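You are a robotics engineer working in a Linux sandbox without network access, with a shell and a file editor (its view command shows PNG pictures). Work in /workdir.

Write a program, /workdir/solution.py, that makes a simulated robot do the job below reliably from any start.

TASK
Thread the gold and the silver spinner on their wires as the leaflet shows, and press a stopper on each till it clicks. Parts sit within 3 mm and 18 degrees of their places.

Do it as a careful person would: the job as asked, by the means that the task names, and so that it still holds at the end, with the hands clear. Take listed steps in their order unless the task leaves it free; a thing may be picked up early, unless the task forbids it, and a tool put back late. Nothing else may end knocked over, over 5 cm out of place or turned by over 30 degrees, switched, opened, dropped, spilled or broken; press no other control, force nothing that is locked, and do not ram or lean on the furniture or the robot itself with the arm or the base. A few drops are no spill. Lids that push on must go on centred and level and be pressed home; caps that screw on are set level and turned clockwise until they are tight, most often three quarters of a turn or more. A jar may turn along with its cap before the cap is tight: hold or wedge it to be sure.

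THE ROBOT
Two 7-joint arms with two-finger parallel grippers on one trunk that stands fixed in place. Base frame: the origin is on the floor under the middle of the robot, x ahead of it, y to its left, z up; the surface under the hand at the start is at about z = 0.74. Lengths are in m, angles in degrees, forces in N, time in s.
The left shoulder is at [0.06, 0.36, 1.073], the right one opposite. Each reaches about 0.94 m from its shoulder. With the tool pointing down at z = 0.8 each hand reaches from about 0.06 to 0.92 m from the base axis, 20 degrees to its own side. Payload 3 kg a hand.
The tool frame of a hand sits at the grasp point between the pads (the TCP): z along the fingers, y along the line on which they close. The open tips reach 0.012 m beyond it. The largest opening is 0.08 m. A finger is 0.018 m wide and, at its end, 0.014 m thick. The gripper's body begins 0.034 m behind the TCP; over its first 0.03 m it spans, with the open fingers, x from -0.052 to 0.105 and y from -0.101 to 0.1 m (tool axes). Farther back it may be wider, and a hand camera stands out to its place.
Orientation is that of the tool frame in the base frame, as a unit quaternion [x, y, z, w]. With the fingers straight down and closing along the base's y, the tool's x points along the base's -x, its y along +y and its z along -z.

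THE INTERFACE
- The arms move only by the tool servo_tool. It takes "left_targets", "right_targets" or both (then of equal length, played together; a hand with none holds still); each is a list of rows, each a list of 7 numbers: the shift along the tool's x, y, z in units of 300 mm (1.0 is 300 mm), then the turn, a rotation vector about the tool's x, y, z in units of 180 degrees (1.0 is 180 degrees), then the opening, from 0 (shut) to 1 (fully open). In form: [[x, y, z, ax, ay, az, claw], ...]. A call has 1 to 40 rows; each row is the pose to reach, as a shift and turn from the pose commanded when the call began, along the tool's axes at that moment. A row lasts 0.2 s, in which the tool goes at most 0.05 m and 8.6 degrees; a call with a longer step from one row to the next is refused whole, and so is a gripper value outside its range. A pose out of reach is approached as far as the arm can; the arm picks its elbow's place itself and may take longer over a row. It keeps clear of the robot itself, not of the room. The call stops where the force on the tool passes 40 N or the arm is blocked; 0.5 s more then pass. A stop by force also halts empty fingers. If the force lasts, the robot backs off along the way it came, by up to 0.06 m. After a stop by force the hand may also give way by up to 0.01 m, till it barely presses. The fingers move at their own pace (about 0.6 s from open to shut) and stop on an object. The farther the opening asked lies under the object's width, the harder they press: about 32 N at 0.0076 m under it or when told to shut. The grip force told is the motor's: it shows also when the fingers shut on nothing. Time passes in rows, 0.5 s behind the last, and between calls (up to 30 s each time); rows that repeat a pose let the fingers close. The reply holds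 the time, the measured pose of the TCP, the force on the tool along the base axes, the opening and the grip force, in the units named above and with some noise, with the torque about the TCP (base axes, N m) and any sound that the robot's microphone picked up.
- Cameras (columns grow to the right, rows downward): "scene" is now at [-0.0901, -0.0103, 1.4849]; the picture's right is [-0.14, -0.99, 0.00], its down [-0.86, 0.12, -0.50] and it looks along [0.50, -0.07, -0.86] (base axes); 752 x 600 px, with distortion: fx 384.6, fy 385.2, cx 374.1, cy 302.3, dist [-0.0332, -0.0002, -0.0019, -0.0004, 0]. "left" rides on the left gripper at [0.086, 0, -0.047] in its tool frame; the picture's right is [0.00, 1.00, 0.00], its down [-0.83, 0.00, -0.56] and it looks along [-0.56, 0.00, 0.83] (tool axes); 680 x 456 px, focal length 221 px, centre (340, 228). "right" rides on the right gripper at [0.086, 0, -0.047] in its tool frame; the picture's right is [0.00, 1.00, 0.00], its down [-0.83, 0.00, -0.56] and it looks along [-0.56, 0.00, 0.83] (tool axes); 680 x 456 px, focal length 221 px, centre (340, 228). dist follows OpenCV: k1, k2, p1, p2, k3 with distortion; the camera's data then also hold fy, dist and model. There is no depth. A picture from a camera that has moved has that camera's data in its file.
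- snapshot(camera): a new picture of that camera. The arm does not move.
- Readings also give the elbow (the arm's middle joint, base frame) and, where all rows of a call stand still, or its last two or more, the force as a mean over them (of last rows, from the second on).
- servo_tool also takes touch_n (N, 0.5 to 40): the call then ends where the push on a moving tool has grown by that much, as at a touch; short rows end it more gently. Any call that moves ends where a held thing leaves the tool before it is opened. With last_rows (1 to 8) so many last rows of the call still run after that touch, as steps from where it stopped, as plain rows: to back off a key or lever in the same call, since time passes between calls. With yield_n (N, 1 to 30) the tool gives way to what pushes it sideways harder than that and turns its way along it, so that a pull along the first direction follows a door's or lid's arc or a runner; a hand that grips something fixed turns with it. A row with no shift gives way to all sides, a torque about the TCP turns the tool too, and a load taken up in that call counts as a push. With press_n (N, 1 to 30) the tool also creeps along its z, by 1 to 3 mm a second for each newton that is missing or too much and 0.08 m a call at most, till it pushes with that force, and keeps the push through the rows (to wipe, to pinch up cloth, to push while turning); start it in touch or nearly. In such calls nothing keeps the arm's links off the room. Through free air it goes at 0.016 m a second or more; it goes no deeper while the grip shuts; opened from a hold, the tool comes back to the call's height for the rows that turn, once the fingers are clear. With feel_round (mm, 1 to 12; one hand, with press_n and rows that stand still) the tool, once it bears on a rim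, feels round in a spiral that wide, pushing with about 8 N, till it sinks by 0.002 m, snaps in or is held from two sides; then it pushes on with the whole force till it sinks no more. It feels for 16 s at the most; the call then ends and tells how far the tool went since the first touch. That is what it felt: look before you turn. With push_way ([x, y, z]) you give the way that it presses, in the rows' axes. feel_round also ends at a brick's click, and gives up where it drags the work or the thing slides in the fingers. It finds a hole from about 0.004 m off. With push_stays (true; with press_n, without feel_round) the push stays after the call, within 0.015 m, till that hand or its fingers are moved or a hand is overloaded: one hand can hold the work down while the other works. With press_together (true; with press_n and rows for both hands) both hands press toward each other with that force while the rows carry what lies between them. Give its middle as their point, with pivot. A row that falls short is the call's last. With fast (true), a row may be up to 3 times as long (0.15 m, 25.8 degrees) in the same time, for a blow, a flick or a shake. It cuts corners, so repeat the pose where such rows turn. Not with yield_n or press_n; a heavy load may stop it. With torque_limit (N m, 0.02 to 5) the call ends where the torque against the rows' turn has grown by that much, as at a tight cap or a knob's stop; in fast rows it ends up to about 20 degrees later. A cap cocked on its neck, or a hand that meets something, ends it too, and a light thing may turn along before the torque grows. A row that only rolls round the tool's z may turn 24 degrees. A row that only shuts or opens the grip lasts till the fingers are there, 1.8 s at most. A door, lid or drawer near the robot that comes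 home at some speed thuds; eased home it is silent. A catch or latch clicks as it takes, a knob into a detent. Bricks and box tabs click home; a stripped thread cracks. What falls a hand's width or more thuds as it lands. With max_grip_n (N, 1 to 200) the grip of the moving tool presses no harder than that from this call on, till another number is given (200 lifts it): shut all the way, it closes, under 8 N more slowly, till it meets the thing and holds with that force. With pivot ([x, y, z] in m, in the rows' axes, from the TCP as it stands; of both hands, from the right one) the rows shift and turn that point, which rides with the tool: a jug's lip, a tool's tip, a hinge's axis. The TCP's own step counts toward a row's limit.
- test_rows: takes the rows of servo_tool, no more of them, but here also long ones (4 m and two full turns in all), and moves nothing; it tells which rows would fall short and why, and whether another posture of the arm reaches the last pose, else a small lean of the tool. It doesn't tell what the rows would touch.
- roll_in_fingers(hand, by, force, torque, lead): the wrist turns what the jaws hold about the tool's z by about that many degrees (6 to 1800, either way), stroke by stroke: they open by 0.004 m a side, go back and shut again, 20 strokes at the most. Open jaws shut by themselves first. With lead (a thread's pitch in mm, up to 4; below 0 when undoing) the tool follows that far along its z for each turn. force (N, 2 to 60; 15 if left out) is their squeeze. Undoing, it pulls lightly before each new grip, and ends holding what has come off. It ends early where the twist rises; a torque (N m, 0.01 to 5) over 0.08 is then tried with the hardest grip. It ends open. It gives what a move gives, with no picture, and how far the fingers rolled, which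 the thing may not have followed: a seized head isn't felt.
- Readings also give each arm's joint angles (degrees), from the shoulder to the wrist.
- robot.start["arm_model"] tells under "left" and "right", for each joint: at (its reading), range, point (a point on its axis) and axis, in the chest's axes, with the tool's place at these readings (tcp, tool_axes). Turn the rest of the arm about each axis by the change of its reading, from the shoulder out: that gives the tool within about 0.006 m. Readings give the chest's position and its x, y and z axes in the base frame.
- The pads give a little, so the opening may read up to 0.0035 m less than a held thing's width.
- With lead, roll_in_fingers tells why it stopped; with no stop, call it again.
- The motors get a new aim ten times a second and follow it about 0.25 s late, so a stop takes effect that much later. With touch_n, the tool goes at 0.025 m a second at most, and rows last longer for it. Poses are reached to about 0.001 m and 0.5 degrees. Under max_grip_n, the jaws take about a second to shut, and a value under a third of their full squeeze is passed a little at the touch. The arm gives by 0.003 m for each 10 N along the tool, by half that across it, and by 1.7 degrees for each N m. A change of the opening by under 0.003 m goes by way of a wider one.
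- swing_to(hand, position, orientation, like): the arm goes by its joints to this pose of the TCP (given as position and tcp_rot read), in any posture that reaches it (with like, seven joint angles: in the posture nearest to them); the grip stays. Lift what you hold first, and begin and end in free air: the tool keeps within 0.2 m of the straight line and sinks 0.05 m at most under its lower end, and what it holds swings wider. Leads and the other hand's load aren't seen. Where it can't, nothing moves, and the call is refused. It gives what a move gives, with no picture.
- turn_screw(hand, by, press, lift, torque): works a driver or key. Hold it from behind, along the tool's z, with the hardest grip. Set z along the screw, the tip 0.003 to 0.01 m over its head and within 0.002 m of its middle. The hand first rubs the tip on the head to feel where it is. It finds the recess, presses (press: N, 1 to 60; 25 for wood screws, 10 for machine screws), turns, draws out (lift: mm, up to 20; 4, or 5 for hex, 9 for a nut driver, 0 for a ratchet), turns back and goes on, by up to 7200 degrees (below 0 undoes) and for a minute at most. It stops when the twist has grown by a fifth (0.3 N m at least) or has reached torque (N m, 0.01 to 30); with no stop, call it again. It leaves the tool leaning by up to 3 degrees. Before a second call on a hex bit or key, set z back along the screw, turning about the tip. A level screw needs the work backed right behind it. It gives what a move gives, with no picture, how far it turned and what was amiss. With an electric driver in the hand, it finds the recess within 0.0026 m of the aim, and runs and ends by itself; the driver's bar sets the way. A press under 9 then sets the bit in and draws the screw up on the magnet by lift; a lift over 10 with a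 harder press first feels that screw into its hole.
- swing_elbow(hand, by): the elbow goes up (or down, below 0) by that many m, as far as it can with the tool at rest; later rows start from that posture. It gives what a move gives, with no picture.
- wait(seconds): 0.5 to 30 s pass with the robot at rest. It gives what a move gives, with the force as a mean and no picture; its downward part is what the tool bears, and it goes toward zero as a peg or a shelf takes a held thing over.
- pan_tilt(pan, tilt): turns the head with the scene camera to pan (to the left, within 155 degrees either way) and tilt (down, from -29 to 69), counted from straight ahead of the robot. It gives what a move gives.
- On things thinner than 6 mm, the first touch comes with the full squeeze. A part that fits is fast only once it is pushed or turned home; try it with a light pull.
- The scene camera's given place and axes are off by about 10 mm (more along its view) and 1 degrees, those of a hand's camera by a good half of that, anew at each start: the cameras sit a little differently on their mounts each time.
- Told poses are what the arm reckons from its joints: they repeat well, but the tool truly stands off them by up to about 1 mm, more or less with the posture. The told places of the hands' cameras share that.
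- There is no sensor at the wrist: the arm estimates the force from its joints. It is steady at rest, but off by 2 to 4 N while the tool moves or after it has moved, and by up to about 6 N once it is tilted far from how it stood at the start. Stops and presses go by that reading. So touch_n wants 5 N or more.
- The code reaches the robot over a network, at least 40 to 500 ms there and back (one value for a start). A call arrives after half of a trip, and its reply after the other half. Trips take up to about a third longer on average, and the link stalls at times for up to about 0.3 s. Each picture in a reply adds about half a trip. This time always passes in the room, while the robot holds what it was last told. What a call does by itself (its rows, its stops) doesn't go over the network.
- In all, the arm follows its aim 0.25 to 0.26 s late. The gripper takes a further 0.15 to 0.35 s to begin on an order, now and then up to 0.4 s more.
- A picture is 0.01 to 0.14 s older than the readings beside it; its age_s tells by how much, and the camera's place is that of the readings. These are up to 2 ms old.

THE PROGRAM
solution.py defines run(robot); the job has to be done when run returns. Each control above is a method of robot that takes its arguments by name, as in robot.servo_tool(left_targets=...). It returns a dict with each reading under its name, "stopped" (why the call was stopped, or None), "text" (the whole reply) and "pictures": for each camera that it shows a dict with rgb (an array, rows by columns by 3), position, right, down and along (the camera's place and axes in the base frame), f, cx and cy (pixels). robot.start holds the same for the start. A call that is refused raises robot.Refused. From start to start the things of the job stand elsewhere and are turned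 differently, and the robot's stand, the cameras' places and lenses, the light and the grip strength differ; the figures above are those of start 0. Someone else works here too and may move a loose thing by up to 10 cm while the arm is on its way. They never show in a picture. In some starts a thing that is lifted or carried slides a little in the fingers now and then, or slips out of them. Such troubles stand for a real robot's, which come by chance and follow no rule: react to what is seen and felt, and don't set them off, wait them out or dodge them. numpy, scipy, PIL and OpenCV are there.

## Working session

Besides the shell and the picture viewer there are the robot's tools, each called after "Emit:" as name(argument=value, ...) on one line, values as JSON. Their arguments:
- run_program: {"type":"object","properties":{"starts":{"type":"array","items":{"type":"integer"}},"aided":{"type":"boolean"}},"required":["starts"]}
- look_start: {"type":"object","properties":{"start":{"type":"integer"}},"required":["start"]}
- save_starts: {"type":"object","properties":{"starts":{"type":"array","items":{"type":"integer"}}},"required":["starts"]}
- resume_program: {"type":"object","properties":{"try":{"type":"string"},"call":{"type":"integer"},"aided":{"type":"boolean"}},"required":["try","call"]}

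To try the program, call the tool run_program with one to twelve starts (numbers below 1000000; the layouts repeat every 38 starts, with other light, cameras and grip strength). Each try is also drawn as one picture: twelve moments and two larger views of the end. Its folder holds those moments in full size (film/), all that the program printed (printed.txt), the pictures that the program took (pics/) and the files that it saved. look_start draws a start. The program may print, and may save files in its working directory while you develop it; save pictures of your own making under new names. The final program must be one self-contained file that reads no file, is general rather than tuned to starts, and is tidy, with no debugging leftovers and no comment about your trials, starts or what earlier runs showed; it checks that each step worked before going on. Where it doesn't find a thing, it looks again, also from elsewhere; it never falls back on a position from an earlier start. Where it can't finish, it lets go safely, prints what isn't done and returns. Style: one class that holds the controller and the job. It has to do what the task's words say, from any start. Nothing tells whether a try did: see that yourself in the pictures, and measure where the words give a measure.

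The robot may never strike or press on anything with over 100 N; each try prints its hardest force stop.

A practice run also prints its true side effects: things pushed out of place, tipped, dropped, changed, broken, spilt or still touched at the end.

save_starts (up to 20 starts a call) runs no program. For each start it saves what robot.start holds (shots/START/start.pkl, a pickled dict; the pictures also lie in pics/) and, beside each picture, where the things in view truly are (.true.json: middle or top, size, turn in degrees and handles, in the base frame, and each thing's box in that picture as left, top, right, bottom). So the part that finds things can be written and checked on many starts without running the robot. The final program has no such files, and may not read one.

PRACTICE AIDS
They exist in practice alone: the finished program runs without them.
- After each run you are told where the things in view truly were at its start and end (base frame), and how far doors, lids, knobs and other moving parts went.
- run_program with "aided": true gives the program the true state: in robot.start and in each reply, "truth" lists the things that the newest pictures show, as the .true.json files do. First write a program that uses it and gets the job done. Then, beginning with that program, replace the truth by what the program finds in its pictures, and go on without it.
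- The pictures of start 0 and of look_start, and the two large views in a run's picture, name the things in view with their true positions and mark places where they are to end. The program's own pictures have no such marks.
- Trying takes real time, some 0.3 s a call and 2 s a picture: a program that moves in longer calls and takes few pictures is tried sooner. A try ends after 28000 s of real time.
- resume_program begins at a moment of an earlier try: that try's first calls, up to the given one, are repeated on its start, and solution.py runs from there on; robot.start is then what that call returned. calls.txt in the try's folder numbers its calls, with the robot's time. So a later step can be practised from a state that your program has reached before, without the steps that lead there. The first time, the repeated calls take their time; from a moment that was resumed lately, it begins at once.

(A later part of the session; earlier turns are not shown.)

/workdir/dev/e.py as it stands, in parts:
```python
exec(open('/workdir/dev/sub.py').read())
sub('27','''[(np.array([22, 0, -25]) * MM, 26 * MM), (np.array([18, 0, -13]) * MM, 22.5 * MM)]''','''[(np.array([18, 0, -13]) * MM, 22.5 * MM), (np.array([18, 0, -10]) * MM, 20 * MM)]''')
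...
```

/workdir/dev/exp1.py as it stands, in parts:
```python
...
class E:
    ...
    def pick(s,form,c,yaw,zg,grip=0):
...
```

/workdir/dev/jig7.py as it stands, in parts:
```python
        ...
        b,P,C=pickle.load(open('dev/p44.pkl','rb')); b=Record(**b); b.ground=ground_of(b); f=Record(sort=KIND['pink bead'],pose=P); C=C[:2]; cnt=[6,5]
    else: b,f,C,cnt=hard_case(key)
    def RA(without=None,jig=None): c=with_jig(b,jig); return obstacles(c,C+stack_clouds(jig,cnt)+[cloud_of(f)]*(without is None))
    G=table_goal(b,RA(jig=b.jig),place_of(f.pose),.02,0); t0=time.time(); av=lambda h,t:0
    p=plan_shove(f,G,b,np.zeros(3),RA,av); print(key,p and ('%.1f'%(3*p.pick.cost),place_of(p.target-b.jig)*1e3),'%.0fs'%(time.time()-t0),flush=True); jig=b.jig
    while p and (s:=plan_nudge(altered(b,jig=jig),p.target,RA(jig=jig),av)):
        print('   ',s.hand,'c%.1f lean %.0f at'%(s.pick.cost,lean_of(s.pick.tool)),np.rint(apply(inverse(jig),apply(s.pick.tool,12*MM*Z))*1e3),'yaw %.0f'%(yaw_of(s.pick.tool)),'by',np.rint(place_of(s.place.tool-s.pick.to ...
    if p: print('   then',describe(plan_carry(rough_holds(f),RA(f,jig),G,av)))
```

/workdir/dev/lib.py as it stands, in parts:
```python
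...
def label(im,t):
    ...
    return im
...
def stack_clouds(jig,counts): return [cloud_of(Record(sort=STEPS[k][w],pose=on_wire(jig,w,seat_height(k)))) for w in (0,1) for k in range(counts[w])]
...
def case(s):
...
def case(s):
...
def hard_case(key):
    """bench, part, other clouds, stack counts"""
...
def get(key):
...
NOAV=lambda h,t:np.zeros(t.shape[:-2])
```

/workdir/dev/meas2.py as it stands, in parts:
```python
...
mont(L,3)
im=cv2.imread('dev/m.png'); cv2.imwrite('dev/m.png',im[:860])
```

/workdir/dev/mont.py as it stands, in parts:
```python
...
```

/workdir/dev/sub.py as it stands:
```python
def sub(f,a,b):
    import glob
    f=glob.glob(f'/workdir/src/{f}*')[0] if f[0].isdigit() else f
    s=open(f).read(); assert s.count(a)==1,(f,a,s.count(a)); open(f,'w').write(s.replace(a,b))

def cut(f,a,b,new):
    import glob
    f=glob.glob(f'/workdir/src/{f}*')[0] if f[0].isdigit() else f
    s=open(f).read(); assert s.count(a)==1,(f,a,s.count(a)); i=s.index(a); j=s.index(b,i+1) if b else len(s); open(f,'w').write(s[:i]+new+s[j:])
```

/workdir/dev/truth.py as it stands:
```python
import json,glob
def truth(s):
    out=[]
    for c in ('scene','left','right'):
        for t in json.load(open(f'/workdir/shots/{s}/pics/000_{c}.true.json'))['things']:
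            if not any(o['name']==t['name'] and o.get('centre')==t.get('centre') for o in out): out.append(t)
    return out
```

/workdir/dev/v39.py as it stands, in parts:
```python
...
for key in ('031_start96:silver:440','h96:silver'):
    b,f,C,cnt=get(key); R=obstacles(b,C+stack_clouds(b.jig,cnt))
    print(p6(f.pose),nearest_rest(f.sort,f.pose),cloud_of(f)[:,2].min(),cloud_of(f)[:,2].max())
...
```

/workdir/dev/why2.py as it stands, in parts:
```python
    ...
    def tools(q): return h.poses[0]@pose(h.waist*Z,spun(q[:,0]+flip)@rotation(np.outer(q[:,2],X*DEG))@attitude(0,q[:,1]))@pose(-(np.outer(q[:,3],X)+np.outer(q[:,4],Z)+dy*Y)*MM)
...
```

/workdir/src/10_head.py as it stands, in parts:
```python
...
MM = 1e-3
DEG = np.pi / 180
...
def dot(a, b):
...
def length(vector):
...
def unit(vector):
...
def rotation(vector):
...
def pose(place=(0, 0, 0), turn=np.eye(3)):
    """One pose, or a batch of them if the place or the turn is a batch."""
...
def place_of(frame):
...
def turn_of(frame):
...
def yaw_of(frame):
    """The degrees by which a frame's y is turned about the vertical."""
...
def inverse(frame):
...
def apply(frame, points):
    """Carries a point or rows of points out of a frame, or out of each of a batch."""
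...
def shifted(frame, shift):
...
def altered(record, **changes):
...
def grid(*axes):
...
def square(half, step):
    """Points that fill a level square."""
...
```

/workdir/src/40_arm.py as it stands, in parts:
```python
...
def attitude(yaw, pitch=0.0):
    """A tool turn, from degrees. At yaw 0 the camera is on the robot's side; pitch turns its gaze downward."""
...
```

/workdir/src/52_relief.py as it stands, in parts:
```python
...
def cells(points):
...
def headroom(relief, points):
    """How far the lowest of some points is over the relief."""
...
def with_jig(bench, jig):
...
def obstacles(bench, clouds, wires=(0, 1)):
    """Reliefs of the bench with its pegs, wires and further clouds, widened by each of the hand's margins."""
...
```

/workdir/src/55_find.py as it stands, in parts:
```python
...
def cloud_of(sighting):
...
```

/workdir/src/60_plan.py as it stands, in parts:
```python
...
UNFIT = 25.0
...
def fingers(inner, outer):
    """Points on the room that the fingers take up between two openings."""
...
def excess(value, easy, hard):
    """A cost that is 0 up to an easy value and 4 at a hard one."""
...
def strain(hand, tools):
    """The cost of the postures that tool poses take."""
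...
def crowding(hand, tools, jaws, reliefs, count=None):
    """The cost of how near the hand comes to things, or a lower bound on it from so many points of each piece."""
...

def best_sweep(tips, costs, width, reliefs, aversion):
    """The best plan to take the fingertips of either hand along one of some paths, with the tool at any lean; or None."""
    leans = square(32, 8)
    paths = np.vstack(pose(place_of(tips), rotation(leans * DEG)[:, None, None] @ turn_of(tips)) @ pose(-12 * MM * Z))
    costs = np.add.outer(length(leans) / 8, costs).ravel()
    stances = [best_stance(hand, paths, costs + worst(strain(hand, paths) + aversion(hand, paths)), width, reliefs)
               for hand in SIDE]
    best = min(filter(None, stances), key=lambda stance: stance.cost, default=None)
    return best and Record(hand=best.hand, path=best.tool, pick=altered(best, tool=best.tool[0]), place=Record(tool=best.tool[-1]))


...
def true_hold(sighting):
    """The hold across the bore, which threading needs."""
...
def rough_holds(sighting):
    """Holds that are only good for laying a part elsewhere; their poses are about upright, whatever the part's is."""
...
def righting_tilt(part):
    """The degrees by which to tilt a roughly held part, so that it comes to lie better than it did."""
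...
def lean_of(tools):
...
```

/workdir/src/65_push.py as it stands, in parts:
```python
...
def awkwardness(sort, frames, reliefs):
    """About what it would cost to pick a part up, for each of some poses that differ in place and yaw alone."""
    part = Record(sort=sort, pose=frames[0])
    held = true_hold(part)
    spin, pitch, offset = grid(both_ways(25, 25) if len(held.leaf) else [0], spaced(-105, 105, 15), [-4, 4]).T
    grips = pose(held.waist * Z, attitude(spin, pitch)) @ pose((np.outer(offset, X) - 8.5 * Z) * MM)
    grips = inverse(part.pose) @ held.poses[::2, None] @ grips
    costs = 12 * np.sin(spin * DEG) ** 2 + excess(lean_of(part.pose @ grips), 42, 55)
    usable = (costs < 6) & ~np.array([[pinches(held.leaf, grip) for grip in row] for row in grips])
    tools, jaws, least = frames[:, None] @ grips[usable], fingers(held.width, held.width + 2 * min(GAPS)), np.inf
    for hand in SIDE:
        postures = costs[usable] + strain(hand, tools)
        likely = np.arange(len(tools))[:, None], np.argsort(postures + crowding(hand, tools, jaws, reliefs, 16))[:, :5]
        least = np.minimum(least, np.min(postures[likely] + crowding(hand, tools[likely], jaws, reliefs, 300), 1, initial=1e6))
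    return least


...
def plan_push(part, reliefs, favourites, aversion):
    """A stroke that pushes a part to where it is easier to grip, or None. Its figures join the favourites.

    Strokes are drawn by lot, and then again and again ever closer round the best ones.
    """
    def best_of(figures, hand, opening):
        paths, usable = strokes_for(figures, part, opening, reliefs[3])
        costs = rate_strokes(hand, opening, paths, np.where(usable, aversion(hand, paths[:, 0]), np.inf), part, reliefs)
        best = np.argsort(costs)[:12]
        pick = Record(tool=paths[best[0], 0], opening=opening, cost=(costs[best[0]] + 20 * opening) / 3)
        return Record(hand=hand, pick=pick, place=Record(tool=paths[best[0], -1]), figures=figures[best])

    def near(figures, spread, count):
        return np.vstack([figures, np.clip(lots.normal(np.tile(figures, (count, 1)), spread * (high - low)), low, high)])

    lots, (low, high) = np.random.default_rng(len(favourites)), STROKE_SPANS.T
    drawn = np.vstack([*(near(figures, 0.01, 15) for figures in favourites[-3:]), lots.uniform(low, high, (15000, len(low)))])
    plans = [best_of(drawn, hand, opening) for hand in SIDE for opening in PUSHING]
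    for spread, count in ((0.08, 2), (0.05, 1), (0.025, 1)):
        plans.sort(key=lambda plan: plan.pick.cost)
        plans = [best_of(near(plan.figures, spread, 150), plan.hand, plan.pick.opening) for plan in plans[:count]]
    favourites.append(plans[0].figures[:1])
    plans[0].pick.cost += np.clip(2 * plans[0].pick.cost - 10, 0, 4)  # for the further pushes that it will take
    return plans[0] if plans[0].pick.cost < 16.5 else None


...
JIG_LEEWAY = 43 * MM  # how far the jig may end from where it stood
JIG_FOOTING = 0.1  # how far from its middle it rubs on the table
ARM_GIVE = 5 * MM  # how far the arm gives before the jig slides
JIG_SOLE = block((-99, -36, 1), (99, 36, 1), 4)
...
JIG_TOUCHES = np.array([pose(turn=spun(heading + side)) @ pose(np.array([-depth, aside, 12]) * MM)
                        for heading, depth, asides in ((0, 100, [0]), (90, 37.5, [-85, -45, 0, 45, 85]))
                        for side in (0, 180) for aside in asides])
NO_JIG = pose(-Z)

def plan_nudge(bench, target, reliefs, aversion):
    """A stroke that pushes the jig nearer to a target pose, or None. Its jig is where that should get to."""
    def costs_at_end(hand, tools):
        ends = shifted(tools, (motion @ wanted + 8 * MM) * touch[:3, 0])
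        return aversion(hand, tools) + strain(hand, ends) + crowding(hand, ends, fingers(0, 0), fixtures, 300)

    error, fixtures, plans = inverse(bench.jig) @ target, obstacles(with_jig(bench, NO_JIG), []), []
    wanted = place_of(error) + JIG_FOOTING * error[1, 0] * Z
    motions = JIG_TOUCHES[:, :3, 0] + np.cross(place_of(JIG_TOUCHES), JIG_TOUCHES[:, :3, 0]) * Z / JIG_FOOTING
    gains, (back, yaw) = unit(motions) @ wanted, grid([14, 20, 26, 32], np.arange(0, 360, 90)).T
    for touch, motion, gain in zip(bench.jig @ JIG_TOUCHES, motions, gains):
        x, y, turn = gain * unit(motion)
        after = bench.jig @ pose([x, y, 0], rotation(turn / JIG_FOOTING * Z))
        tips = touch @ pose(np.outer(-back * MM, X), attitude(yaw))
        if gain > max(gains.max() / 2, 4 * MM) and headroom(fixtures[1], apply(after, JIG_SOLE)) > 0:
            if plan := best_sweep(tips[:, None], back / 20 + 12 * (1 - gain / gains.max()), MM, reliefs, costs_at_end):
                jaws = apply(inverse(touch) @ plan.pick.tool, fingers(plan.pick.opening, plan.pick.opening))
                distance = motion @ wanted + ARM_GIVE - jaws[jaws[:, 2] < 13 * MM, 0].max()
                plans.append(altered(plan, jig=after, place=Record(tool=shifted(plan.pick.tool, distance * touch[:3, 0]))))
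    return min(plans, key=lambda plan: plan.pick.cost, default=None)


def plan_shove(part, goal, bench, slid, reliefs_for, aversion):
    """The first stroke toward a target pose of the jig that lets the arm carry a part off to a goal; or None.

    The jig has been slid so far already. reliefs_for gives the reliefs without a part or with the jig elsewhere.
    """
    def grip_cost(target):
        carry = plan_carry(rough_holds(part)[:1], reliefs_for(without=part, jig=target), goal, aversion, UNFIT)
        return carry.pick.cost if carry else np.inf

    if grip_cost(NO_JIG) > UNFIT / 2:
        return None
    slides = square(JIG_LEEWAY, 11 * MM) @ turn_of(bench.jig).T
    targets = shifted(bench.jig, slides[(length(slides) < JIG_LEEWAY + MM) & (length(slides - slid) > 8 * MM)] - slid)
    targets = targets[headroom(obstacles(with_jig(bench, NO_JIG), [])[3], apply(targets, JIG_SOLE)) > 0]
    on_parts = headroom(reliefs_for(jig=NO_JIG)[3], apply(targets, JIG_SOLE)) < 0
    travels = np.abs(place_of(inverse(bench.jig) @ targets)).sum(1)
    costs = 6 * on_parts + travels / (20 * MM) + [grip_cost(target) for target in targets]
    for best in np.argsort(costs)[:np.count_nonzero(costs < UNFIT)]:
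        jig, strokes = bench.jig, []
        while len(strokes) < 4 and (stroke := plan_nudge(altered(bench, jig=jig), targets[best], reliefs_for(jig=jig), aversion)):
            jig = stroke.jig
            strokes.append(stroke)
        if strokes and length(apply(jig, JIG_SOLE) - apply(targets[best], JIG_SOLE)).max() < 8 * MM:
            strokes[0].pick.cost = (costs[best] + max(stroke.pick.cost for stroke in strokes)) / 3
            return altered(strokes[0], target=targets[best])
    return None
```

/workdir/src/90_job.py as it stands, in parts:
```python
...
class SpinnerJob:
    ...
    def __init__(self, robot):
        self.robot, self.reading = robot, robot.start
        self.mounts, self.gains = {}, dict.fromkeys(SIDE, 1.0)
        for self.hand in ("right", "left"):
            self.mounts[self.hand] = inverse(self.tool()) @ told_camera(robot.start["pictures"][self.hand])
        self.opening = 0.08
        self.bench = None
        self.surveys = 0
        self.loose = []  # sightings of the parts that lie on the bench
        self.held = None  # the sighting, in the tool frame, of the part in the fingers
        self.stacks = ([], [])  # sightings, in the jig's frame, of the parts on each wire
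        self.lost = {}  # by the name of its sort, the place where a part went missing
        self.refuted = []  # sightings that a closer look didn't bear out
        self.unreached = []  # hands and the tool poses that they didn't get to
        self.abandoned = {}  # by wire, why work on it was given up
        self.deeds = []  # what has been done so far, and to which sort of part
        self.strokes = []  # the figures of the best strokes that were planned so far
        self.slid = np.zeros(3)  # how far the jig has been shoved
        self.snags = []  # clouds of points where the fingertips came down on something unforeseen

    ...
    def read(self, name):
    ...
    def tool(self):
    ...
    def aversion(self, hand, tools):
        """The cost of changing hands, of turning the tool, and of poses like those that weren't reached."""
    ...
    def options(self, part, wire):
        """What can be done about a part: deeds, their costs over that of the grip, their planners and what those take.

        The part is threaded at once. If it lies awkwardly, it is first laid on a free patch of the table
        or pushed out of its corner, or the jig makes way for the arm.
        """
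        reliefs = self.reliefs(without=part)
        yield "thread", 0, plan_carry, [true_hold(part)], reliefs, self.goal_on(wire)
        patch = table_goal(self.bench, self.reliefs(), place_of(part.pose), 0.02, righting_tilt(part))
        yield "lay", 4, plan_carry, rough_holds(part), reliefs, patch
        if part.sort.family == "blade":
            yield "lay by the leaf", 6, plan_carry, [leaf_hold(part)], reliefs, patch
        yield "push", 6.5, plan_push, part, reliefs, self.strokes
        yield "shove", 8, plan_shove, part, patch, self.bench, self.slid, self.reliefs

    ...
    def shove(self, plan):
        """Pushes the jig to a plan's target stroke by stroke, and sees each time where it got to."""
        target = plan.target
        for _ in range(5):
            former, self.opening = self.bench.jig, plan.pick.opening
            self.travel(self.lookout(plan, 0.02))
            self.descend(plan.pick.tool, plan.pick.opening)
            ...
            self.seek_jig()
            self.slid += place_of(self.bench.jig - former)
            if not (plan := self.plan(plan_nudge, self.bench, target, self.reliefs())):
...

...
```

```bash
cd /workdir; cat > dev/e1.py <<'EOF'
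exec(open('dev/sub.py').read())
sub('65','''    held = true_hold(part)
    spin, pitch, offset''','''    held = rough_holds(part)[0] if righting_tilt(part) else true_hold(part)
    spin, pitch, offset''')
sub('65','''    plans[0].pick.cost += np.clip(2 * plans[0].pick.cost - 10, 0, 4)  # for the further pushes that it will take
    return plans[0] if plans[0].pick.cost < 16.5 else None
''','''    if plans[0].pick.cost > 12.5:
        return None
    plans[0].pick.cost += np.interp(plans[0].pick.cost, [5, 12.5], [0, 15])  # for the further pushes that it will take
    return plans[0]
''')
sub('60','''def best_sweep(tips, costs, width, reliefs, aversion):
    """The best plan to take the fingertips of either hand along one of some paths, with the tool at any lean; or None."""
    leans = square(32, 8)
    paths = np.vstack(pose(place_of(tips), rotation(leans * DEG)[:, None, None] @ turn_of(tips)) @ pose(-12 * MM * Z))
''','''def best_sweep(tips, costs, width, reliefs, aversion, finger=0):
    """The best plan to take either hand along one of some paths, with the tool at any lean; or None.

    The paths are those of one fingertip (finger 1 or -1) or of the point between the two (0).
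    """
    leans, tip = square(32, 8), finger * (width / 2 + 14 * MM) * Y + 12 * MM * Z
    paths = np.vstack(pose(place_of(tips), rotation(leans * DEG)[:, None, None] @ turn_of(tips)) @ pose(-tip))
''')
cut('65','def plan_nudge(','def plan_shove(','''def plan_stroke(touch, distance, finger, reliefs, fixtures, aversion):
    """A plan to push the jig that far at a touch, with one finger (1 or -1) or with both together (0); or None."""
    def lead(tools, points):
        """How far some points of the tool, where they are lower than the jig, stand beyond the touch."""
        points = apply(inverse(touch) @ tools, points)
        return np.max(points[..., 0], -1, where=points[..., 2] < 13 * MM, initial=-1)

    def further_costs(hand, tools):
        ends = shifted(tools, (distance + 8 * MM) * touch[:3, 0])
        return (aversion(hand, tools) + strain(hand, ends) + crowding(hand, ends, jaws, fixtures, 150)
                + excess(finger * dot(tools[..., :3, 1], touch[:3, 0]), 0.3, 0.9)  # a finger gives way inward
                + excess(lead(shifted(tools, -4 * MM * Z), jaws[finger * jaws[:, 1] < 0][:100]), -35 * MM, -20 * MM))

    width, (back, yaw) = 64 * MM if finger else MM, grid([14, 22, 30], np.arange(0, 360, 22.5)).T
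    jaws, tips = fingers(width, width + 14 * MM * abs(finger)), touch @ pose(np.outer(-back * MM, X), attitude(yaw))
    if plan := best_sweep(tips[:, None], back / 20 + abs(finger), width, reliefs, further_costs, finger):
        distance += ARM_GIVE - lead(plan.pick.tool, fingers(plan.pick.opening, plan.pick.opening))
        plan.place.tool = shifted(plan.pick.tool, distance * touch[:3, 0])
    return plan


def plan_nudge(bench, target, reliefs, aversion):
    """A stroke that pushes the jig nearer to a target pose, or None. Its jig is where that should get to."""
    error, fixtures, best = inverse(bench.jig) @ target, obstacles(with_jig(bench, NO_JIG), []), None
    wanted = place_of(error) + JIG_FOOTING * error[1, 0] * Z
    motions = JIG_TOUCHES[:, :3, 0] + np.cross(place_of(JIG_TOUCHES), JIG_TOUCHES[:, :3, 0]) * Z / JIG_FOOTING
    gains = unit(motions) @ wanted
    for index, finger in itertools.product(np.argsort(-gains), (0, 1, -1)):
        if gains[index] < max(gains.max() / 2, 4 * MM):
            break
        (x, y, turn), waste = gains[index] * unit(motions[index]), 12 * (1 - gains[index] / gains.max())
        after = bench.jig @ pose([x, y, 0], rotation(turn / JIG_FOOTING * Z))
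        if headroom(fixtures[1], apply(after, JIG_SOLE)) > 0 and (not best or best.pick.cost > waste + 3):
            touch = bench.jig @ JIG_TOUCHES[index]
            plan = plan_stroke(touch, motions[index] @ wanted, finger, reliefs, fixtures, aversion)
            if plan and plan.pick.cost + waste < (best.pick.cost if best else UNFIT):
                best = altered(plan, jig=after, pick=altered(plan.pick, cost=plan.pick.cost + waste))
    return best


''')
sub('65','''def plan_shove(part, goal, bench, slid, reliefs_for, aversion):
    """The first stroke toward a target pose of the jig that lets the arm carry a part off to a goal; or None.

    The jig has been slid so far already. reliefs_for gives the reliefs without a part or with the jig elsewhere.
''','''def plan_shove(part, goal, bench, origin, reliefs_for, aversion):
    """The first stroke toward a target pose of the jig that lets the arm carry a part off to a goal; or None.

    The jig stays near its origin. reliefs_for gives the reliefs without a part or with the jig elsewhere.
''')
sub('65','''    slides = square(JIG_LEEWAY, 11 * MM) @ turn_of(bench.jig).T
    targets = shifted(bench.jig, slides[(length(slides) < JIG_LEEWAY + MM) & (length(slides - slid) > 8 * MM)] - slid)
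''','''    slides = square(JIG_LEEWAY, 11 * MM)
    targets = origin @ pose(slides[length(slides) < JIG_LEEWAY + MM])
    targets = targets[length(place_of(targets - bench.jig)) > 8 * MM]
''')
sub('90','self.slid = np.zeros(3)  # how far the jig has been shoved','self.shoved = np.eye(4)  # the pose to which the jig has been shoved, from where it stood')
sub('90','self.bench, self.slid, self.reliefs','self.bench, self.bench.jig @ inverse(self.shoved), self.reliefs')
sub('90','self.slid += place_of(self.bench.jig - former)','self.shoved = self.shoved @ inverse(former) @ self.bench.jig')
sub('dev/jig7.py','np.zeros(3),RA','b.jig,RA')
sub('dev/jig7.py','hard_case(key)','get(key)')
sub('dev/jig7.py',"'c%.1f lean %.0f at'%(s.pick.cost,","'o%d c%.1f lean %.0f at'%(s.pick.opening*1e3,s.pick.cost,")
EOF
python dev/e1.py; export OMP_NUM_THREADS=1; (timeout 550 python dev/jig7.py 8:nickel h84:nickel > /tmp/a.txt 2>&1 &  timeout 550 python dev/jig7.py 44 37:silver > /tmp/b.txt 2>&1; wait); cat /tmp/a.txt /tmp/b.txt; grep -l plan_shove runs/03*/out.txt | while read f; do echo $f; grep -c "plan_shove [rl]" $f; done
```

```text
8:nickel ('20.5', array([-18.18,  34.23,   0.  ])) 39s
    right o15 c2.1 lean 0 at [130.   0.  12.] yaw 84 by [ 6. 58.  0.]
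    right o15 c8.6 lean 11 at [85. 60. 12.] yaw -5 by [-37.   4.  -0.]
    left o15 c6.8 lean 18 at [-85.  60.  12.] yaw -13 by [-32.   7.  -0.]
   then l c9.7(6.6,0.5) p30>30 w13 o[-3.  9.]
h84:nickel None 9s
44 ('2.7', array([31.48,  7.01,  0.  ])) 20s
    right o15 c0.9 lean 0 at [ 0. 52. 12.] yaw 13 by [41.  9.  0.]
   then r c1.8(0.2,0.3) p0>0 w12 o[-0.  8.]
37:silver None 0s
runs/030_start41/out.txt
2
runs/030_start43/out.txt
2
runs/030_start46/out.txt
12
runs/030_start8/out.txt
14
runs/031_start78/out.txt
0
runs/031_start80/out.txt
0
runs/031_start82/out.txt
0
runs/031_start83/out.txt
2
runs/031_start84/out.txt
6
runs/031_start89/out.txt
0
runs/031_start96/out.txt
0
```

```bash
cd /workdir; cat > dev/jig10.py <<'EOF'
exec(open('/workdir/dev/lib.py').read())
for key in sys.argv[1:]:
    b,f,C,cnt=get(key); R=obstacles(b,C+[cloud_of(f)]+stack_clouds(b.jig,cnt)); print(key); F=obstacles(with_jig(b,NO_JIG),[])
    for touch in b.jig@JIG_TOUCHES:
        o=[]
        for finger in (0,1,-1):
            t0=time.time(); p=plan_stroke(touch,.02,finger,R,F,NOAV)
            o.append('%-32s'%('NONE' if not p else '%s c%.1f l%.0f y%.0f out%.1f'%(p.hand[0],p.pick.cost,lean_of(p.pick.tool),yaw_of(p.pick.tool),finger*p.pick.tool[:3,1]@touch[:3,0]))+'%.1fs'%(time.time()-t0))
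        print('  ',np.rint(place_of(touch)[:2]*1e3),np.round(touch[:2,0],1),*o,flush=True)
EOF
export OMP_NUM_THREADS=1; python dev/jig10.py 8:nickel & python dev/jig9.py 8:nickel > /tmp/a.txt; wait; cat /tmp/a.txt; grep -n "plan_shove\|plan_nudge\|choose_plan\|Setback\|plan_push" runs/031_start84/out.txt | cut -c1-170 | head -60
```

```text
8:nickel
   [786. 100.] [-0.1 -1. ] l c2.3 l0 y-96 out0.0           0.6s l c2.6 l0 y-118 out0.4          0.5s l c3.1 l0 y62 out0.4            0.6s
   [766. -99.] [0.1 1. ] r c2.1 l0 y84 out0.0            0.5s r c3.8 l8 y62 out0.4            0.5s r c2.5 l0 y107 out0.4           0.6s
   [730. -80.] [ 1.  -0.1] r c2.1 l8 y-6 out0.0            0.6s r c4.3 l16 y-6 out0.0           0.5s r c4.4 l16 y174 out0.0          0.5s
   [734. -41.] [ 1.  -0.1] r c3.3 l16 y-6 out0.0           0.6s r c2.7 l0 y-28 out0.4           0.5s r c2.6 l0 y152 out0.4           0.5s
   [739.   4.] [ 1.  -0.1] l c1.6 l0 y-6 out0.0            0.5s r c3.2 l0 y-28 out0.4           0.5s l c3.1 l0 y17 out0.4            0.5s
   [743.  49.] [ 1.  -0.1] l c2.9 l8 y-50 out0.0           0.5s l c2.7 l0 y-163 out0.4          0.5s l c2.7 l0 y17 out0.4            0.4s
   [747.  89.] [ 1.  -0.1] l c2.0 l0 y-28 out0.0           0.5s l c2.7 l0 y-28 out0.4           0.5s l c3.0 l0 y17 out0.4            0.5s
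   [822.  81.] [-1.   0.1] l c9.9 l11 y-6 out0.0           0.5s l c9.9 l33 y-9 out-0.1          0.5s l c11.2 l36 y-165 out0.3        0.6s
   [818.  41.] [-1.   0.1] NONE                            0.7s NONE                            0.6s NONE                            0.6s
   [813.  -3.] [-1.   0.1] NONE                            0.6s NONE                            0.6s NONE                            0.6s
   [809. -48.] [-1.   0.1] r c10.1 l18 y18 out0.0          0.7s r c8.2 l16 y16 out0.4           0.5s r c16.1 l8 y-163 out0.4         0.8s
   [805. -88.] [-1.   0.1] r c4.7 l11 y-5 out0.0           0.5s r c7.2 l29 y153 out0.3          0.5s r c8.6 l33 y-4 out-0.0          0.6s
8:nickel
   [786. 100.] [-0.1 -1. ] l c2.6 l8 y-96              0.0s l c1.8 l0 y54               0.2s l c0.9 l0 y-96              0.3s
   [766. -99.] [0.1 1. ] r c1.8 l0 y84               0.0s r c1.6 l0 y114              0.1s r c0.9 l0 y84               0.2s
   [730. -80.] [ 1.  -0.1] r c1.9 l8 y-6               0.0s r c1.9 l8 y-6               0.2s r c0.9 l0 y-6               0.4s
   [734. -41.] [ 1.  -0.1] l c3.0 l16 y-6              0.0s l c3.0 l16 y-6              0.2s r c1.0 l0 y174              0.4s
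   [739.   4.] [ 1.  -0.1] l c1.0 l0 y-6               0.0s l c1.0 l0 y-6               0.1s r c1.2 l0 y129              0.4s
   [743.  49.] [ 1.  -0.1] l c3.3 l16 y-6              0.1s l c1.5 l0 y-36              0.2s l c1.1 l0 y-6               0.5s
   [747.  89.] [ 1.  -0.1] l c2.3 l11 y-6              0.1s l c1.2 l0 y9                0.2s l c1.1 l0 y-66              0.4s
   [822.  81.] [-1.   0.1] l c8.5 l11 y-6              0.1s l c8.5 l11 y-6              0.2s l c5.7 l0 y39               0.1s
   [818.  41.] [-1.   0.1] NONE                        0.1s NONE                        0.4s l c5.5 l11 y9               0.3s
   [813.  -3.] [-1.   0.1] NONE                        0.1s NONE                        0.3s NONE                        0.4s
   [809. -48.] [-1.   0.1] r c15.1 l24 y-6             0.1s r c8.4 l18 y11              0.2s r c5.3 l8 y9                0.3s
   [805. -88.] [-1.   0.1] r c4.9 l11 y-5              0.1s r c4.9 l11 y-5              0.2s r c1.5 l0 y144              0.2s
8:  36    71 plan_push r c14.9 o78 lean27 by [ -2.6 -59.5] -> [ 896.6 -122.2  747.4] t0 y87 (16s)
57:  40   106 plan_shove r c17.5 to [755.1   3.5 740. ] t0 y-96 (17s)
58:  42   106 choose_plan push 11.5 (34s)
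66:  51   142 plan_push r c13.8 o78 lean26 by [ 10.7 -53.3] -> [ 898.5 -121.9  746.9] t0 y-7 (17s)
115:  53   142 plan_shove r c18.3 to [755.1   3.5 740. ] t0 y-96 (18s)
116:  55   142 choose_plan push 11.1 (35s)
199: 242   491 plan_push NONE (10s)
248: 242   491 plan_shove r c18.8 to [758.2  35.5 740. ] t0 y-96 (40s)
249: 246   528 choose_plan shove 14.3 (51s)
255: 250   536 plan_push NONE (12s)
304: 250   536 plan_shove r c23.7 to [757.1  24.8 740. ] t0 y-96 (39s)
305: 252   536 choose_plan shove 15.9 (52s)
308: 265   595 plan_nudge [778.4  18.9 740. ] t0 y-96 l c10.9 lean18 to [765.4  20.3 740. ] t0 y-90 
310:Setback: the fingers met something on their way down.
316: 276   621 plan_push NONE (4s)
364: 276   621 plan_shove r c19.0 to [757.3  25.  740. ] t0 y-96 (27s)
365: 280   658 choose_plan shove 16.3 (32s)
371: 284   666 plan_push NONE (6s)
419: 284   666 plan_shove r c19.9 to [757.3  25.  740. ] t0 y-96 (31s)
420: 286   666 choose_plan shove 16.6 (37s)
423: 299   722 plan_nudge [766.1  19.9 740. ] t0 y-104 NONE 
429: 299   722 plan_push r c20.7 o78 lean19 by [  27.7 -116.8] -> [876.2 -86.2 752.8] t0 y38 (14s)
430: 301   722 choose_plan push 13.4 (15s)
438: 310   757 plan_push r c13.8 o78 lean19 by [  26.2 -107.9] -> [874.  -86.1 753.1] t0 y-6 (12s)
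439: 312   757 choose_plan push 11.1 (14s)
447: 337   825 plan_push r c37.3 o78 lean17 by [-16.7  34.8] -> [847.3   6.7 746.8] t90 y58 (12s)
495: 339   825 plan_shove NONE (9s)
496: 339   825 choose_plan push 20.9 (21s)
505: 351   873 plan_push r c36.2 o78 lean20 by [-15.1  34.8] -> [848.7   6.6 746.8] t90 y63 (12s)
553: 353   873 plan_shove NONE (8s)
554: 353   873 choose_plan push 20.6 (20s)
562: 362   912 plan_push r c34.9 o78 lean20 by [-17.3  35.1] -> [848.4   4.7 746.8] t90 y45 (12s)
610: 364   912 plan_shove NONE (8s)
611: 364   912 choose_plan push 20.1 (20s)
619: 392   992 plan_push r c48.1 o78 lean19 by [-12.8  37.5] -> [847.7  20.4 747. ] t90 y-156 (12s)
667: 394   992 plan_shove NONE (9s)
668: 394   992 choose_plan push 26.5 (21s)
677: 409  1048 plan_push r c46.3 o78 lean18 by [-10.6  42.7] -> [848.4  22.8 746.9] t90 y-160 (12s)
725: 411  1048 plan_shove NONE (9s)
726: 411  1048 choose_plan push 25.9 (22s)
734: 421  1091 plan_push r c45.3 o78 lean22 by [-12.7  41.3] -> [848.2  22.6 746.8] t90 y-149 (11s)
782: 423  1091 plan_shove NONE (9s)
783: 423  1091 choose_plan push 25.6 (20s)
791: 447  1163 plan_push NONE (5s)
839: 447  1163 plan_shove NONE (10s)
840:Setback: there is no way to grip the nickel body.
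847: 461  1206 plan_push NONE (5s)
895: 461  1206 plan_shove NONE (8s)
896:Setback: there is no way to grip the nickel body.
903: 475  1250 plan_push NONE (6s)
951: 475  1250 plan_shove NONE (10s)
952:Setback: there is no way to grip the nickel body.
959: 489  1303 plan_push NONE (8s)
1007: 489  1303 plan_shove NONE (10s)
1008:Setback: there is no way to grip the nickel body.
1015: 503  1360 plan_push NONE (8s)
1063: 503  1360 plan_shove NONE (10s)
1064:Setback: there is no way to grip the nickel body.
1071: 517  1416 plan_push NONE (7s)
1119: 517  1416 plan_shove NONE (10s)
```

```bash
cd /workdir; cat > dev/e1.py <<'EOF'
exec(open('dev/sub.py').read())
sub('65','''+ excess(finger * dot(tools[..., :3, 1], touch[:3, 0]), 0.3, 0.9)''','''+ excess(finger * dot(tools[..., :3, 1], touch[:3, 0]), 0, 2)''')
sub('65','back / 20 + abs(finger), width','back / 20, width')
EOF
python dev/e1.py; export OMP_NUM_THREADS=1; python dev/jig10.py 8:nickel & python dev/jig7.py 8:nickel > /tmp/a.txt; wait; cat /tmp/a.txt; for r in 030_start8 030_start46; do grep  "plan_shove\|plan_nudge\|choose_plan\|Setback\|plan_push\|END" runs/$r/out.txt | cut -c1-150 | head -40; echo; done
```

```text
8:nickel
   [786. 100.] [-0.1 -1. ] l c2.3 l0 y-96 out0.0           0.6s l c1.7 l0 y-118 out0.4          0.5s l c2.1 l0 y62 out0.4            0.6s
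   [766. -99.] [0.1 1. ] r c2.1 l0 y84 out0.0            0.5s r c2.3 l0 y-51 out0.7           0.5s r c1.6 l0 y107 out0.4           0.5s
   [730. -80.] [ 1.  -0.1] r c2.1 l8 y-6 out0.0            0.5s r c3.3 l16 y-6 out0.0           0.5s r c3.4 l16 y174 out0.0          0.5s
   [734. -41.] [ 1.  -0.1] r c3.3 l16 y-6 out0.0           0.6s r c1.8 l0 y-28 out0.4           0.5s r c1.7 l0 y152 out0.4           0.5s
   [739.   4.] [ 1.  -0.1] l c1.6 l0 y-6 out0.0            0.5s l c2.1 l0 y-141 out0.7          0.5s r c2.0 l0 y129 out0.7           0.5s
   [743.  49.] [ 1.  -0.1] l c2.9 l8 y-50 out0.0           0.5s l c1.8 l0 y-163 out0.4          0.5s l c1.7 l0 y17 out0.4            0.5s
   [747.  89.] [ 1.  -0.1] l c2.0 l0 y-28 out0.0           0.5s l c1.7 l0 y-28 out0.4           0.5s l c2.0 l0 y17 out0.4            0.6s
   [822.  81.] [-1.   0.1] l c9.9 l11 y-6 out0.0           0.5s l c8.9 l33 y-9 out-0.1          0.5s l c9.9 l34 y-142 out0.6         0.6s
   [818.  41.] [-1.   0.1] NONE                            0.6s NONE                            0.7s NONE                            0.8s
   [813.  -3.] [-1.   0.1] NONE                            0.5s NONE                            0.4s NONE                            0.5s
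   [809. -48.] [-1.   0.1] r c10.1 l18 y18 out0.0          0.7s r c7.2 l16 y16 out0.4           0.5s r c15.2 l8 y-163 out0.4         0.5s
   [805. -88.] [-1.   0.1] r c4.7 l11 y-5 out0.0           0.4s r c6.3 l29 y153 out0.3          0.4s r c7.6 l33 y-4 out-0.0          0.4s
8:nickel ('20.5', array([-18.18,  34.23,   0.  ])) 43s
    right o15 c2.1 lean 0 at [130.   0.  12.] yaw 84 by [ 6. 58.  0.]
    right o15 c8.6 lean 11 at [85. 60. 12.] yaw -5 by [-37.   4.  -0.]
    left o15 c6.8 lean 18 at [-85.  60.  12.] yaw -13 by [-32.   7.  -0.]
   then l c9.7(6.6,0.5) p30>30 w13 o[-3.  9.]
  40   100 plan_push r c15.0 o78 lean26 by [  5.6 -53.5] -> [ 900.4 -120.2  747.7] t0 y37 (15s)
  42   100 plan_shove r c17.1 to [754.5   3.2 740. ] t0 y-96 (20s)
  44   100 choose_plan push 11.5 (36s)
  52   151 plan_push r c14.0 o78 lean27 by [  7.5 -41.5] -> [ 896.1 -106.7  746.8] t0 y1 (17s)
  54   151 plan_shove r c17.5 to [754.5   3.2 740. ] t0 y-96 (17s)
  56   151 choose_plan push 11.2 (34s)
  81   223 plan_push r c13.3 o78 lean30 by [  3.2 -29.8] -> [ 904.2 -115.7  747.3] t0 y21 (15s)
  83   223 plan_shove r c19.9 to [780.1  44.  740. ] t0 y-96 (12s)
  85   223 choose_plan push 12.9 (27s)
  96   264 plan_push r c12.9 o78 lean31 by [  2.7 -29.9] -> [ 904.8 -116.3  746.6] t0 y25 (15s)
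  98   264 plan_shove r c19.8 to [780.1  44.  740. ] t0 y-96 (12s)
 100   264 choose_plan push 12.8 (26s)
 127   330 plan_push r c13.9 o78 lean32 by [  5.  -29.6] -> [ 910.4 -130.2  746.7] t0 y32 (14s)
 129   330 plan_shove r c16.5 to [754.5   3.2 740. ] t0 y-96 (12s)
 131   330 choose_plan lay 13.5 (26s)
 143   373 plan_shove r c16.1 to [754.5   3.2 740. ] t0 y-96 (11s)
Setback: the brass body isn't where it was seen.
 274   585 plan_push NONE (5s)
 274   585 plan_shove r c18.5 to [756.7  24.8 740. ] t0 y-96 (41s)
 278   621 choose_plan shove 14.2 (47s)
 282   628 plan_push NONE (9s)
 282   628 plan_shove r c19.5 to [756.7  24.8 740. ] t0 y-96 (31s)
 284   628 choose_plan shove 14.5 (41s)
 297   683 plan_nudge [776.9   4.9 740. ] t0 y-95 r c4.5 lean0 to [778.6  22.7 740. ] t0 y-95 
 311   708 plan_nudge [777.8  14.7 740. ] t0 y-96 l c11.1 lean18 to [764.9  16.  740. ] t0 y-90 
Setback: the fingers met something on their way down.
 322   732 plan_push NONE (10s)
 322   732 plan_shove r c20.0 to [756.8  24.9 740. ] t0 y-96 (29s)
 326   769 choose_plan shove 16.7 (39s)
 330   776 plan_push NONE (11s)
 330   776 plan_shove r c19.8 to [756.8  24.9 740. ] t0 y-96 (27s)
 332   776 choose_plan shove 16.6 (38s)
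 345   829 plan_nudge [769.   14.8 740. ] t0 y-101 r c14.7 lean18 to [761.3  16.4 740. ] t0 y-104 
 360   858 plan_nudge [760.7  14.9 740. ] t0 y-107 NONE 
 362   866 plan_push r c26.3 o78 lean25 by [ 6.1 32.6] -> [854.2  16.9 752.8] t0 y-2 (19s)
 364   866 plan_shove r c25.8 to [748.3  21.  740. ] t0 y-107 (25s)
 366   866 choose_plan push 15.3 (45s)
 374   926 plan_push r c24.9 o78 lean20 by [-2.9 39.2] -> [851.7  24.5 753.8] t0 y-16 (22s)
 376   926 plan_shove r c26.4 to [748.3  21.  740. ] t0 y-107 (33s)
 378   926 choose_plan push 14.8 (56s)

  36    57 plan_push r c14.9 o78 lean27 by [  0.2 -44.1] -> [ 898.2 -110.6  747.1] t0 y64 (14s)
  40    91 plan_shove r c17.8 to [755.2   3.7 740. ] t0 y-96 (18s)
  42    91 choose_plan push 11.5 (33s)
  51   122 plan_push r c13.4 o78 lean27 by [ -0.9 -45.5] -> [898.5 -99.3 746.8] t0 y56 (16s)
  53   122 plan_shove r c18.4 to [755.2   3.7 740. ] t0 y-96 (18s)
  55   122 choose_plan push 11.0 (34s)
  80   189 plan_push r c11.7 o78 lean28 by [  5.2 -35.5] -> [ 904.4 -127.   747. ] t57 y70 (16s)
  82   189 plan_shove r c26.6 to [769.   34.7 740. ] t0 y-96 (15s)
  84   189 choose_plan push 12.4 (32s)
 104   249 plan_push r c12.5 o78 lean25 by [  9.8 -36.1] -> [ 904.8 -117.   747.4] t85 y44 (15s)
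 106   249 plan_shove r c26.7 to [769.   34.7 740. ] t0 y-96 (17s)
 108   249 choose_plan lay 12.6 (33s)
 119   296 plan_push r c11.8 o78 lean29 by [ -8.5 -28.8] -> [ 895.8 -120.9  747.4] t85 y57 (15s)
 121   296 plan_shove r c26.5 to [769.   34.7 740. ] t0 y-96 (17s)
 123   296 choose_plan lay 11.9 (32s)
 273   535 plan_push NONE (6s)
 273   535 plan_shove r c22.6 to [757.3  25.1 740. ] t0 y-96 (38s)
 277   570 choose_plan shove 15.5 (44s)
Setback: the jig has been moved.
 283   581 plan_push NONE (9s)
 283   581 plan_shove r c23.4 to [756.6  24.7 740. ] t0 y-96 (33s)
 285   581 choose_plan shove 15.8 (43s)
 289   614 plan_push NONE (8s)
 289   614 plan_shove r c23.5 to [756.6  24.7 740. ] t0 y-96 (30s)
 291   614 choose_plan shove 15.8 (39s)
 304   666 plan_nudge [777.2   6.3 740. ] t0 y-96 r c5.5 lean0 to [778.8  22.5 740. ] t0 y-96 
 318   688 plan_nudge [778.5  10.  740. ] t0 y-95 r c7.7 lean0 to [779.7  22.5 740. ] t0 y-95 
 332   710 plan_nudge [778.5  14.7 740. ] t0 y-96 l c11.3 lean18 to [765.4  16.  740. ] t0 y-89 
Setback: the fingers met something on their way down.
 343   732 plan_push NONE (7s)
 343   732 plan_shove r c24.3 to [756.5  24.7 740. ] t0 y-96 (29s)
 347   769 choose_plan shove 18.1 (36s)
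 351   775 plan_push NONE (6s)
 351   775 plan_shove r c22.6 to [756.5  24.7 740. ] t0 y-96 (34s)
 353   775 choose_plan shove 17.5 (40s)
 365   829 plan_nudge [773.  15. 740.] t0 y-100 r c14.1 lean18 to [761.   17.1 740. ] t0 y-103 
 379   853 plan_nudge [762.1  13.8 740. ] t0 y-107 NONE 
 381   860 plan_push r c26.6 o78 lean35 by [  9.3 -45.5] -> [858.6 -30.2 753.2] t0 y-13 (18s)
 383   860 plan_shove NONE (50s)
 383   860 choose_plan push 15.4 (69s)
```

```bash
cd /workdir; for r in 030_start8 030_start46 031_start84; do grep -B3 -A3 "fingers met" runs/$r/out.txt | cut -c1-170 ; echo; done; grep -h -B1 "fingers met" runs/02[6-9]*/out.txt runs/03*/out.txt | grep "!" | cut -c1-170
```

```text
 311   708 place_jig [777.8  14.7 740. ] t0 y-96 
 311   708 plan_nudge [777.8  14.7 740. ] t0 y-96 l c11.1 lean18 to [764.9  16.  740. ] t0 y-90 
 320   726   ! row 3 (left hand): F changed by as much as was asked None [852.9  94.5 779.2] [-0.1, 1.0, -0.2]
Setback: the fingers met something on their way down.
 322   732 ===== nickel body
 322   732 plan_carry NONE 
 322   732 plan_carry NONE 

 332   710 place_jig [778.5  14.7 740. ] t0 y-96 
 332   710 plan_nudge [778.5  14.7 740. ] t0 y-96 l c11.3 lean18 to [765.4  16.  740. ] t0 y-89 
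 341   727   ! row 4 (left hand): F changed by as much as was asked None [853.6  95.4 777.7] [1.3, 3.1, 0.1]
Setback: the fingers met something on their way down.
 343   732 ===== nickel body
 343   732 plan_carry NONE 
 343   732 plan_carry NONE 

 265   595 place_jig [778.4  18.9 740. ] t0 y-96 
 265   595 plan_nudge [778.4  18.9 740. ] t0 y-96 l c10.9 lean18 to [765.4  20.3 740. ] t0 y-90 
 274   615   ! row 5 (left hand): F changed by as much as was asked None [853.6  99.3 774. ] [-1.0, 1.5, -1.3]
Setback: the fingers met something on their way down.
 276   621 ===== nickel body
 276   621 plan_carry NONE 
 276   621 plan_carry NONE 

 341   727   ! row 4 (left hand): F changed by as much as was asked None [853.6  95.4 777.7] [1.3, 3.1, 0.1]
 320   726   ! row 3 (left hand): F changed by as much as was asked None [852.9  94.5 779.2] [-0.1, 1.0, -0.2]
 274   615   ! row 5 (left hand): F changed by as much as was asked None [853.6  99.3 774. ] [-1.0, 1.5, -1.3]
```

```bash
cd /workdir; cat > dev/v41.py <<'EOF'
exec(open('/workdir/dev/lib.py').read())
ims=[]
for s in (8,37,3,5):
    b,L=case(s); R=obstacles(b,[cloud_of(g) for g in L])[1]; im=cv2.applyColorMap(np.uint8(np.minimum(np.sqrt(R.astype(float))*25,255)),cv2.COLORMAP_BONE)[...,::-1].copy()
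    for g in L: im[cells(cloud_of(g))]=(255,200,0)
    im=np.ascontiguousarray(im[480:1080,450:1350][::-1,::-1])
    for g in L:
        c=cells(place_of(g.pose)); cv2.putText(im,g.sort.name[:4],(int(1350-c[1]),int(1080-c[0])),0,.45,(255,80,80),1,cv2.LINE_AA)
    ims.append(label(im,s))
cv2.imwrite('dev/m.png',np.vstack([np.hstack(ims[:2]),np.hstack(ims[2:])])[...,::-1])
EOF
python dev/v41.py
```

```text
(no output)
```

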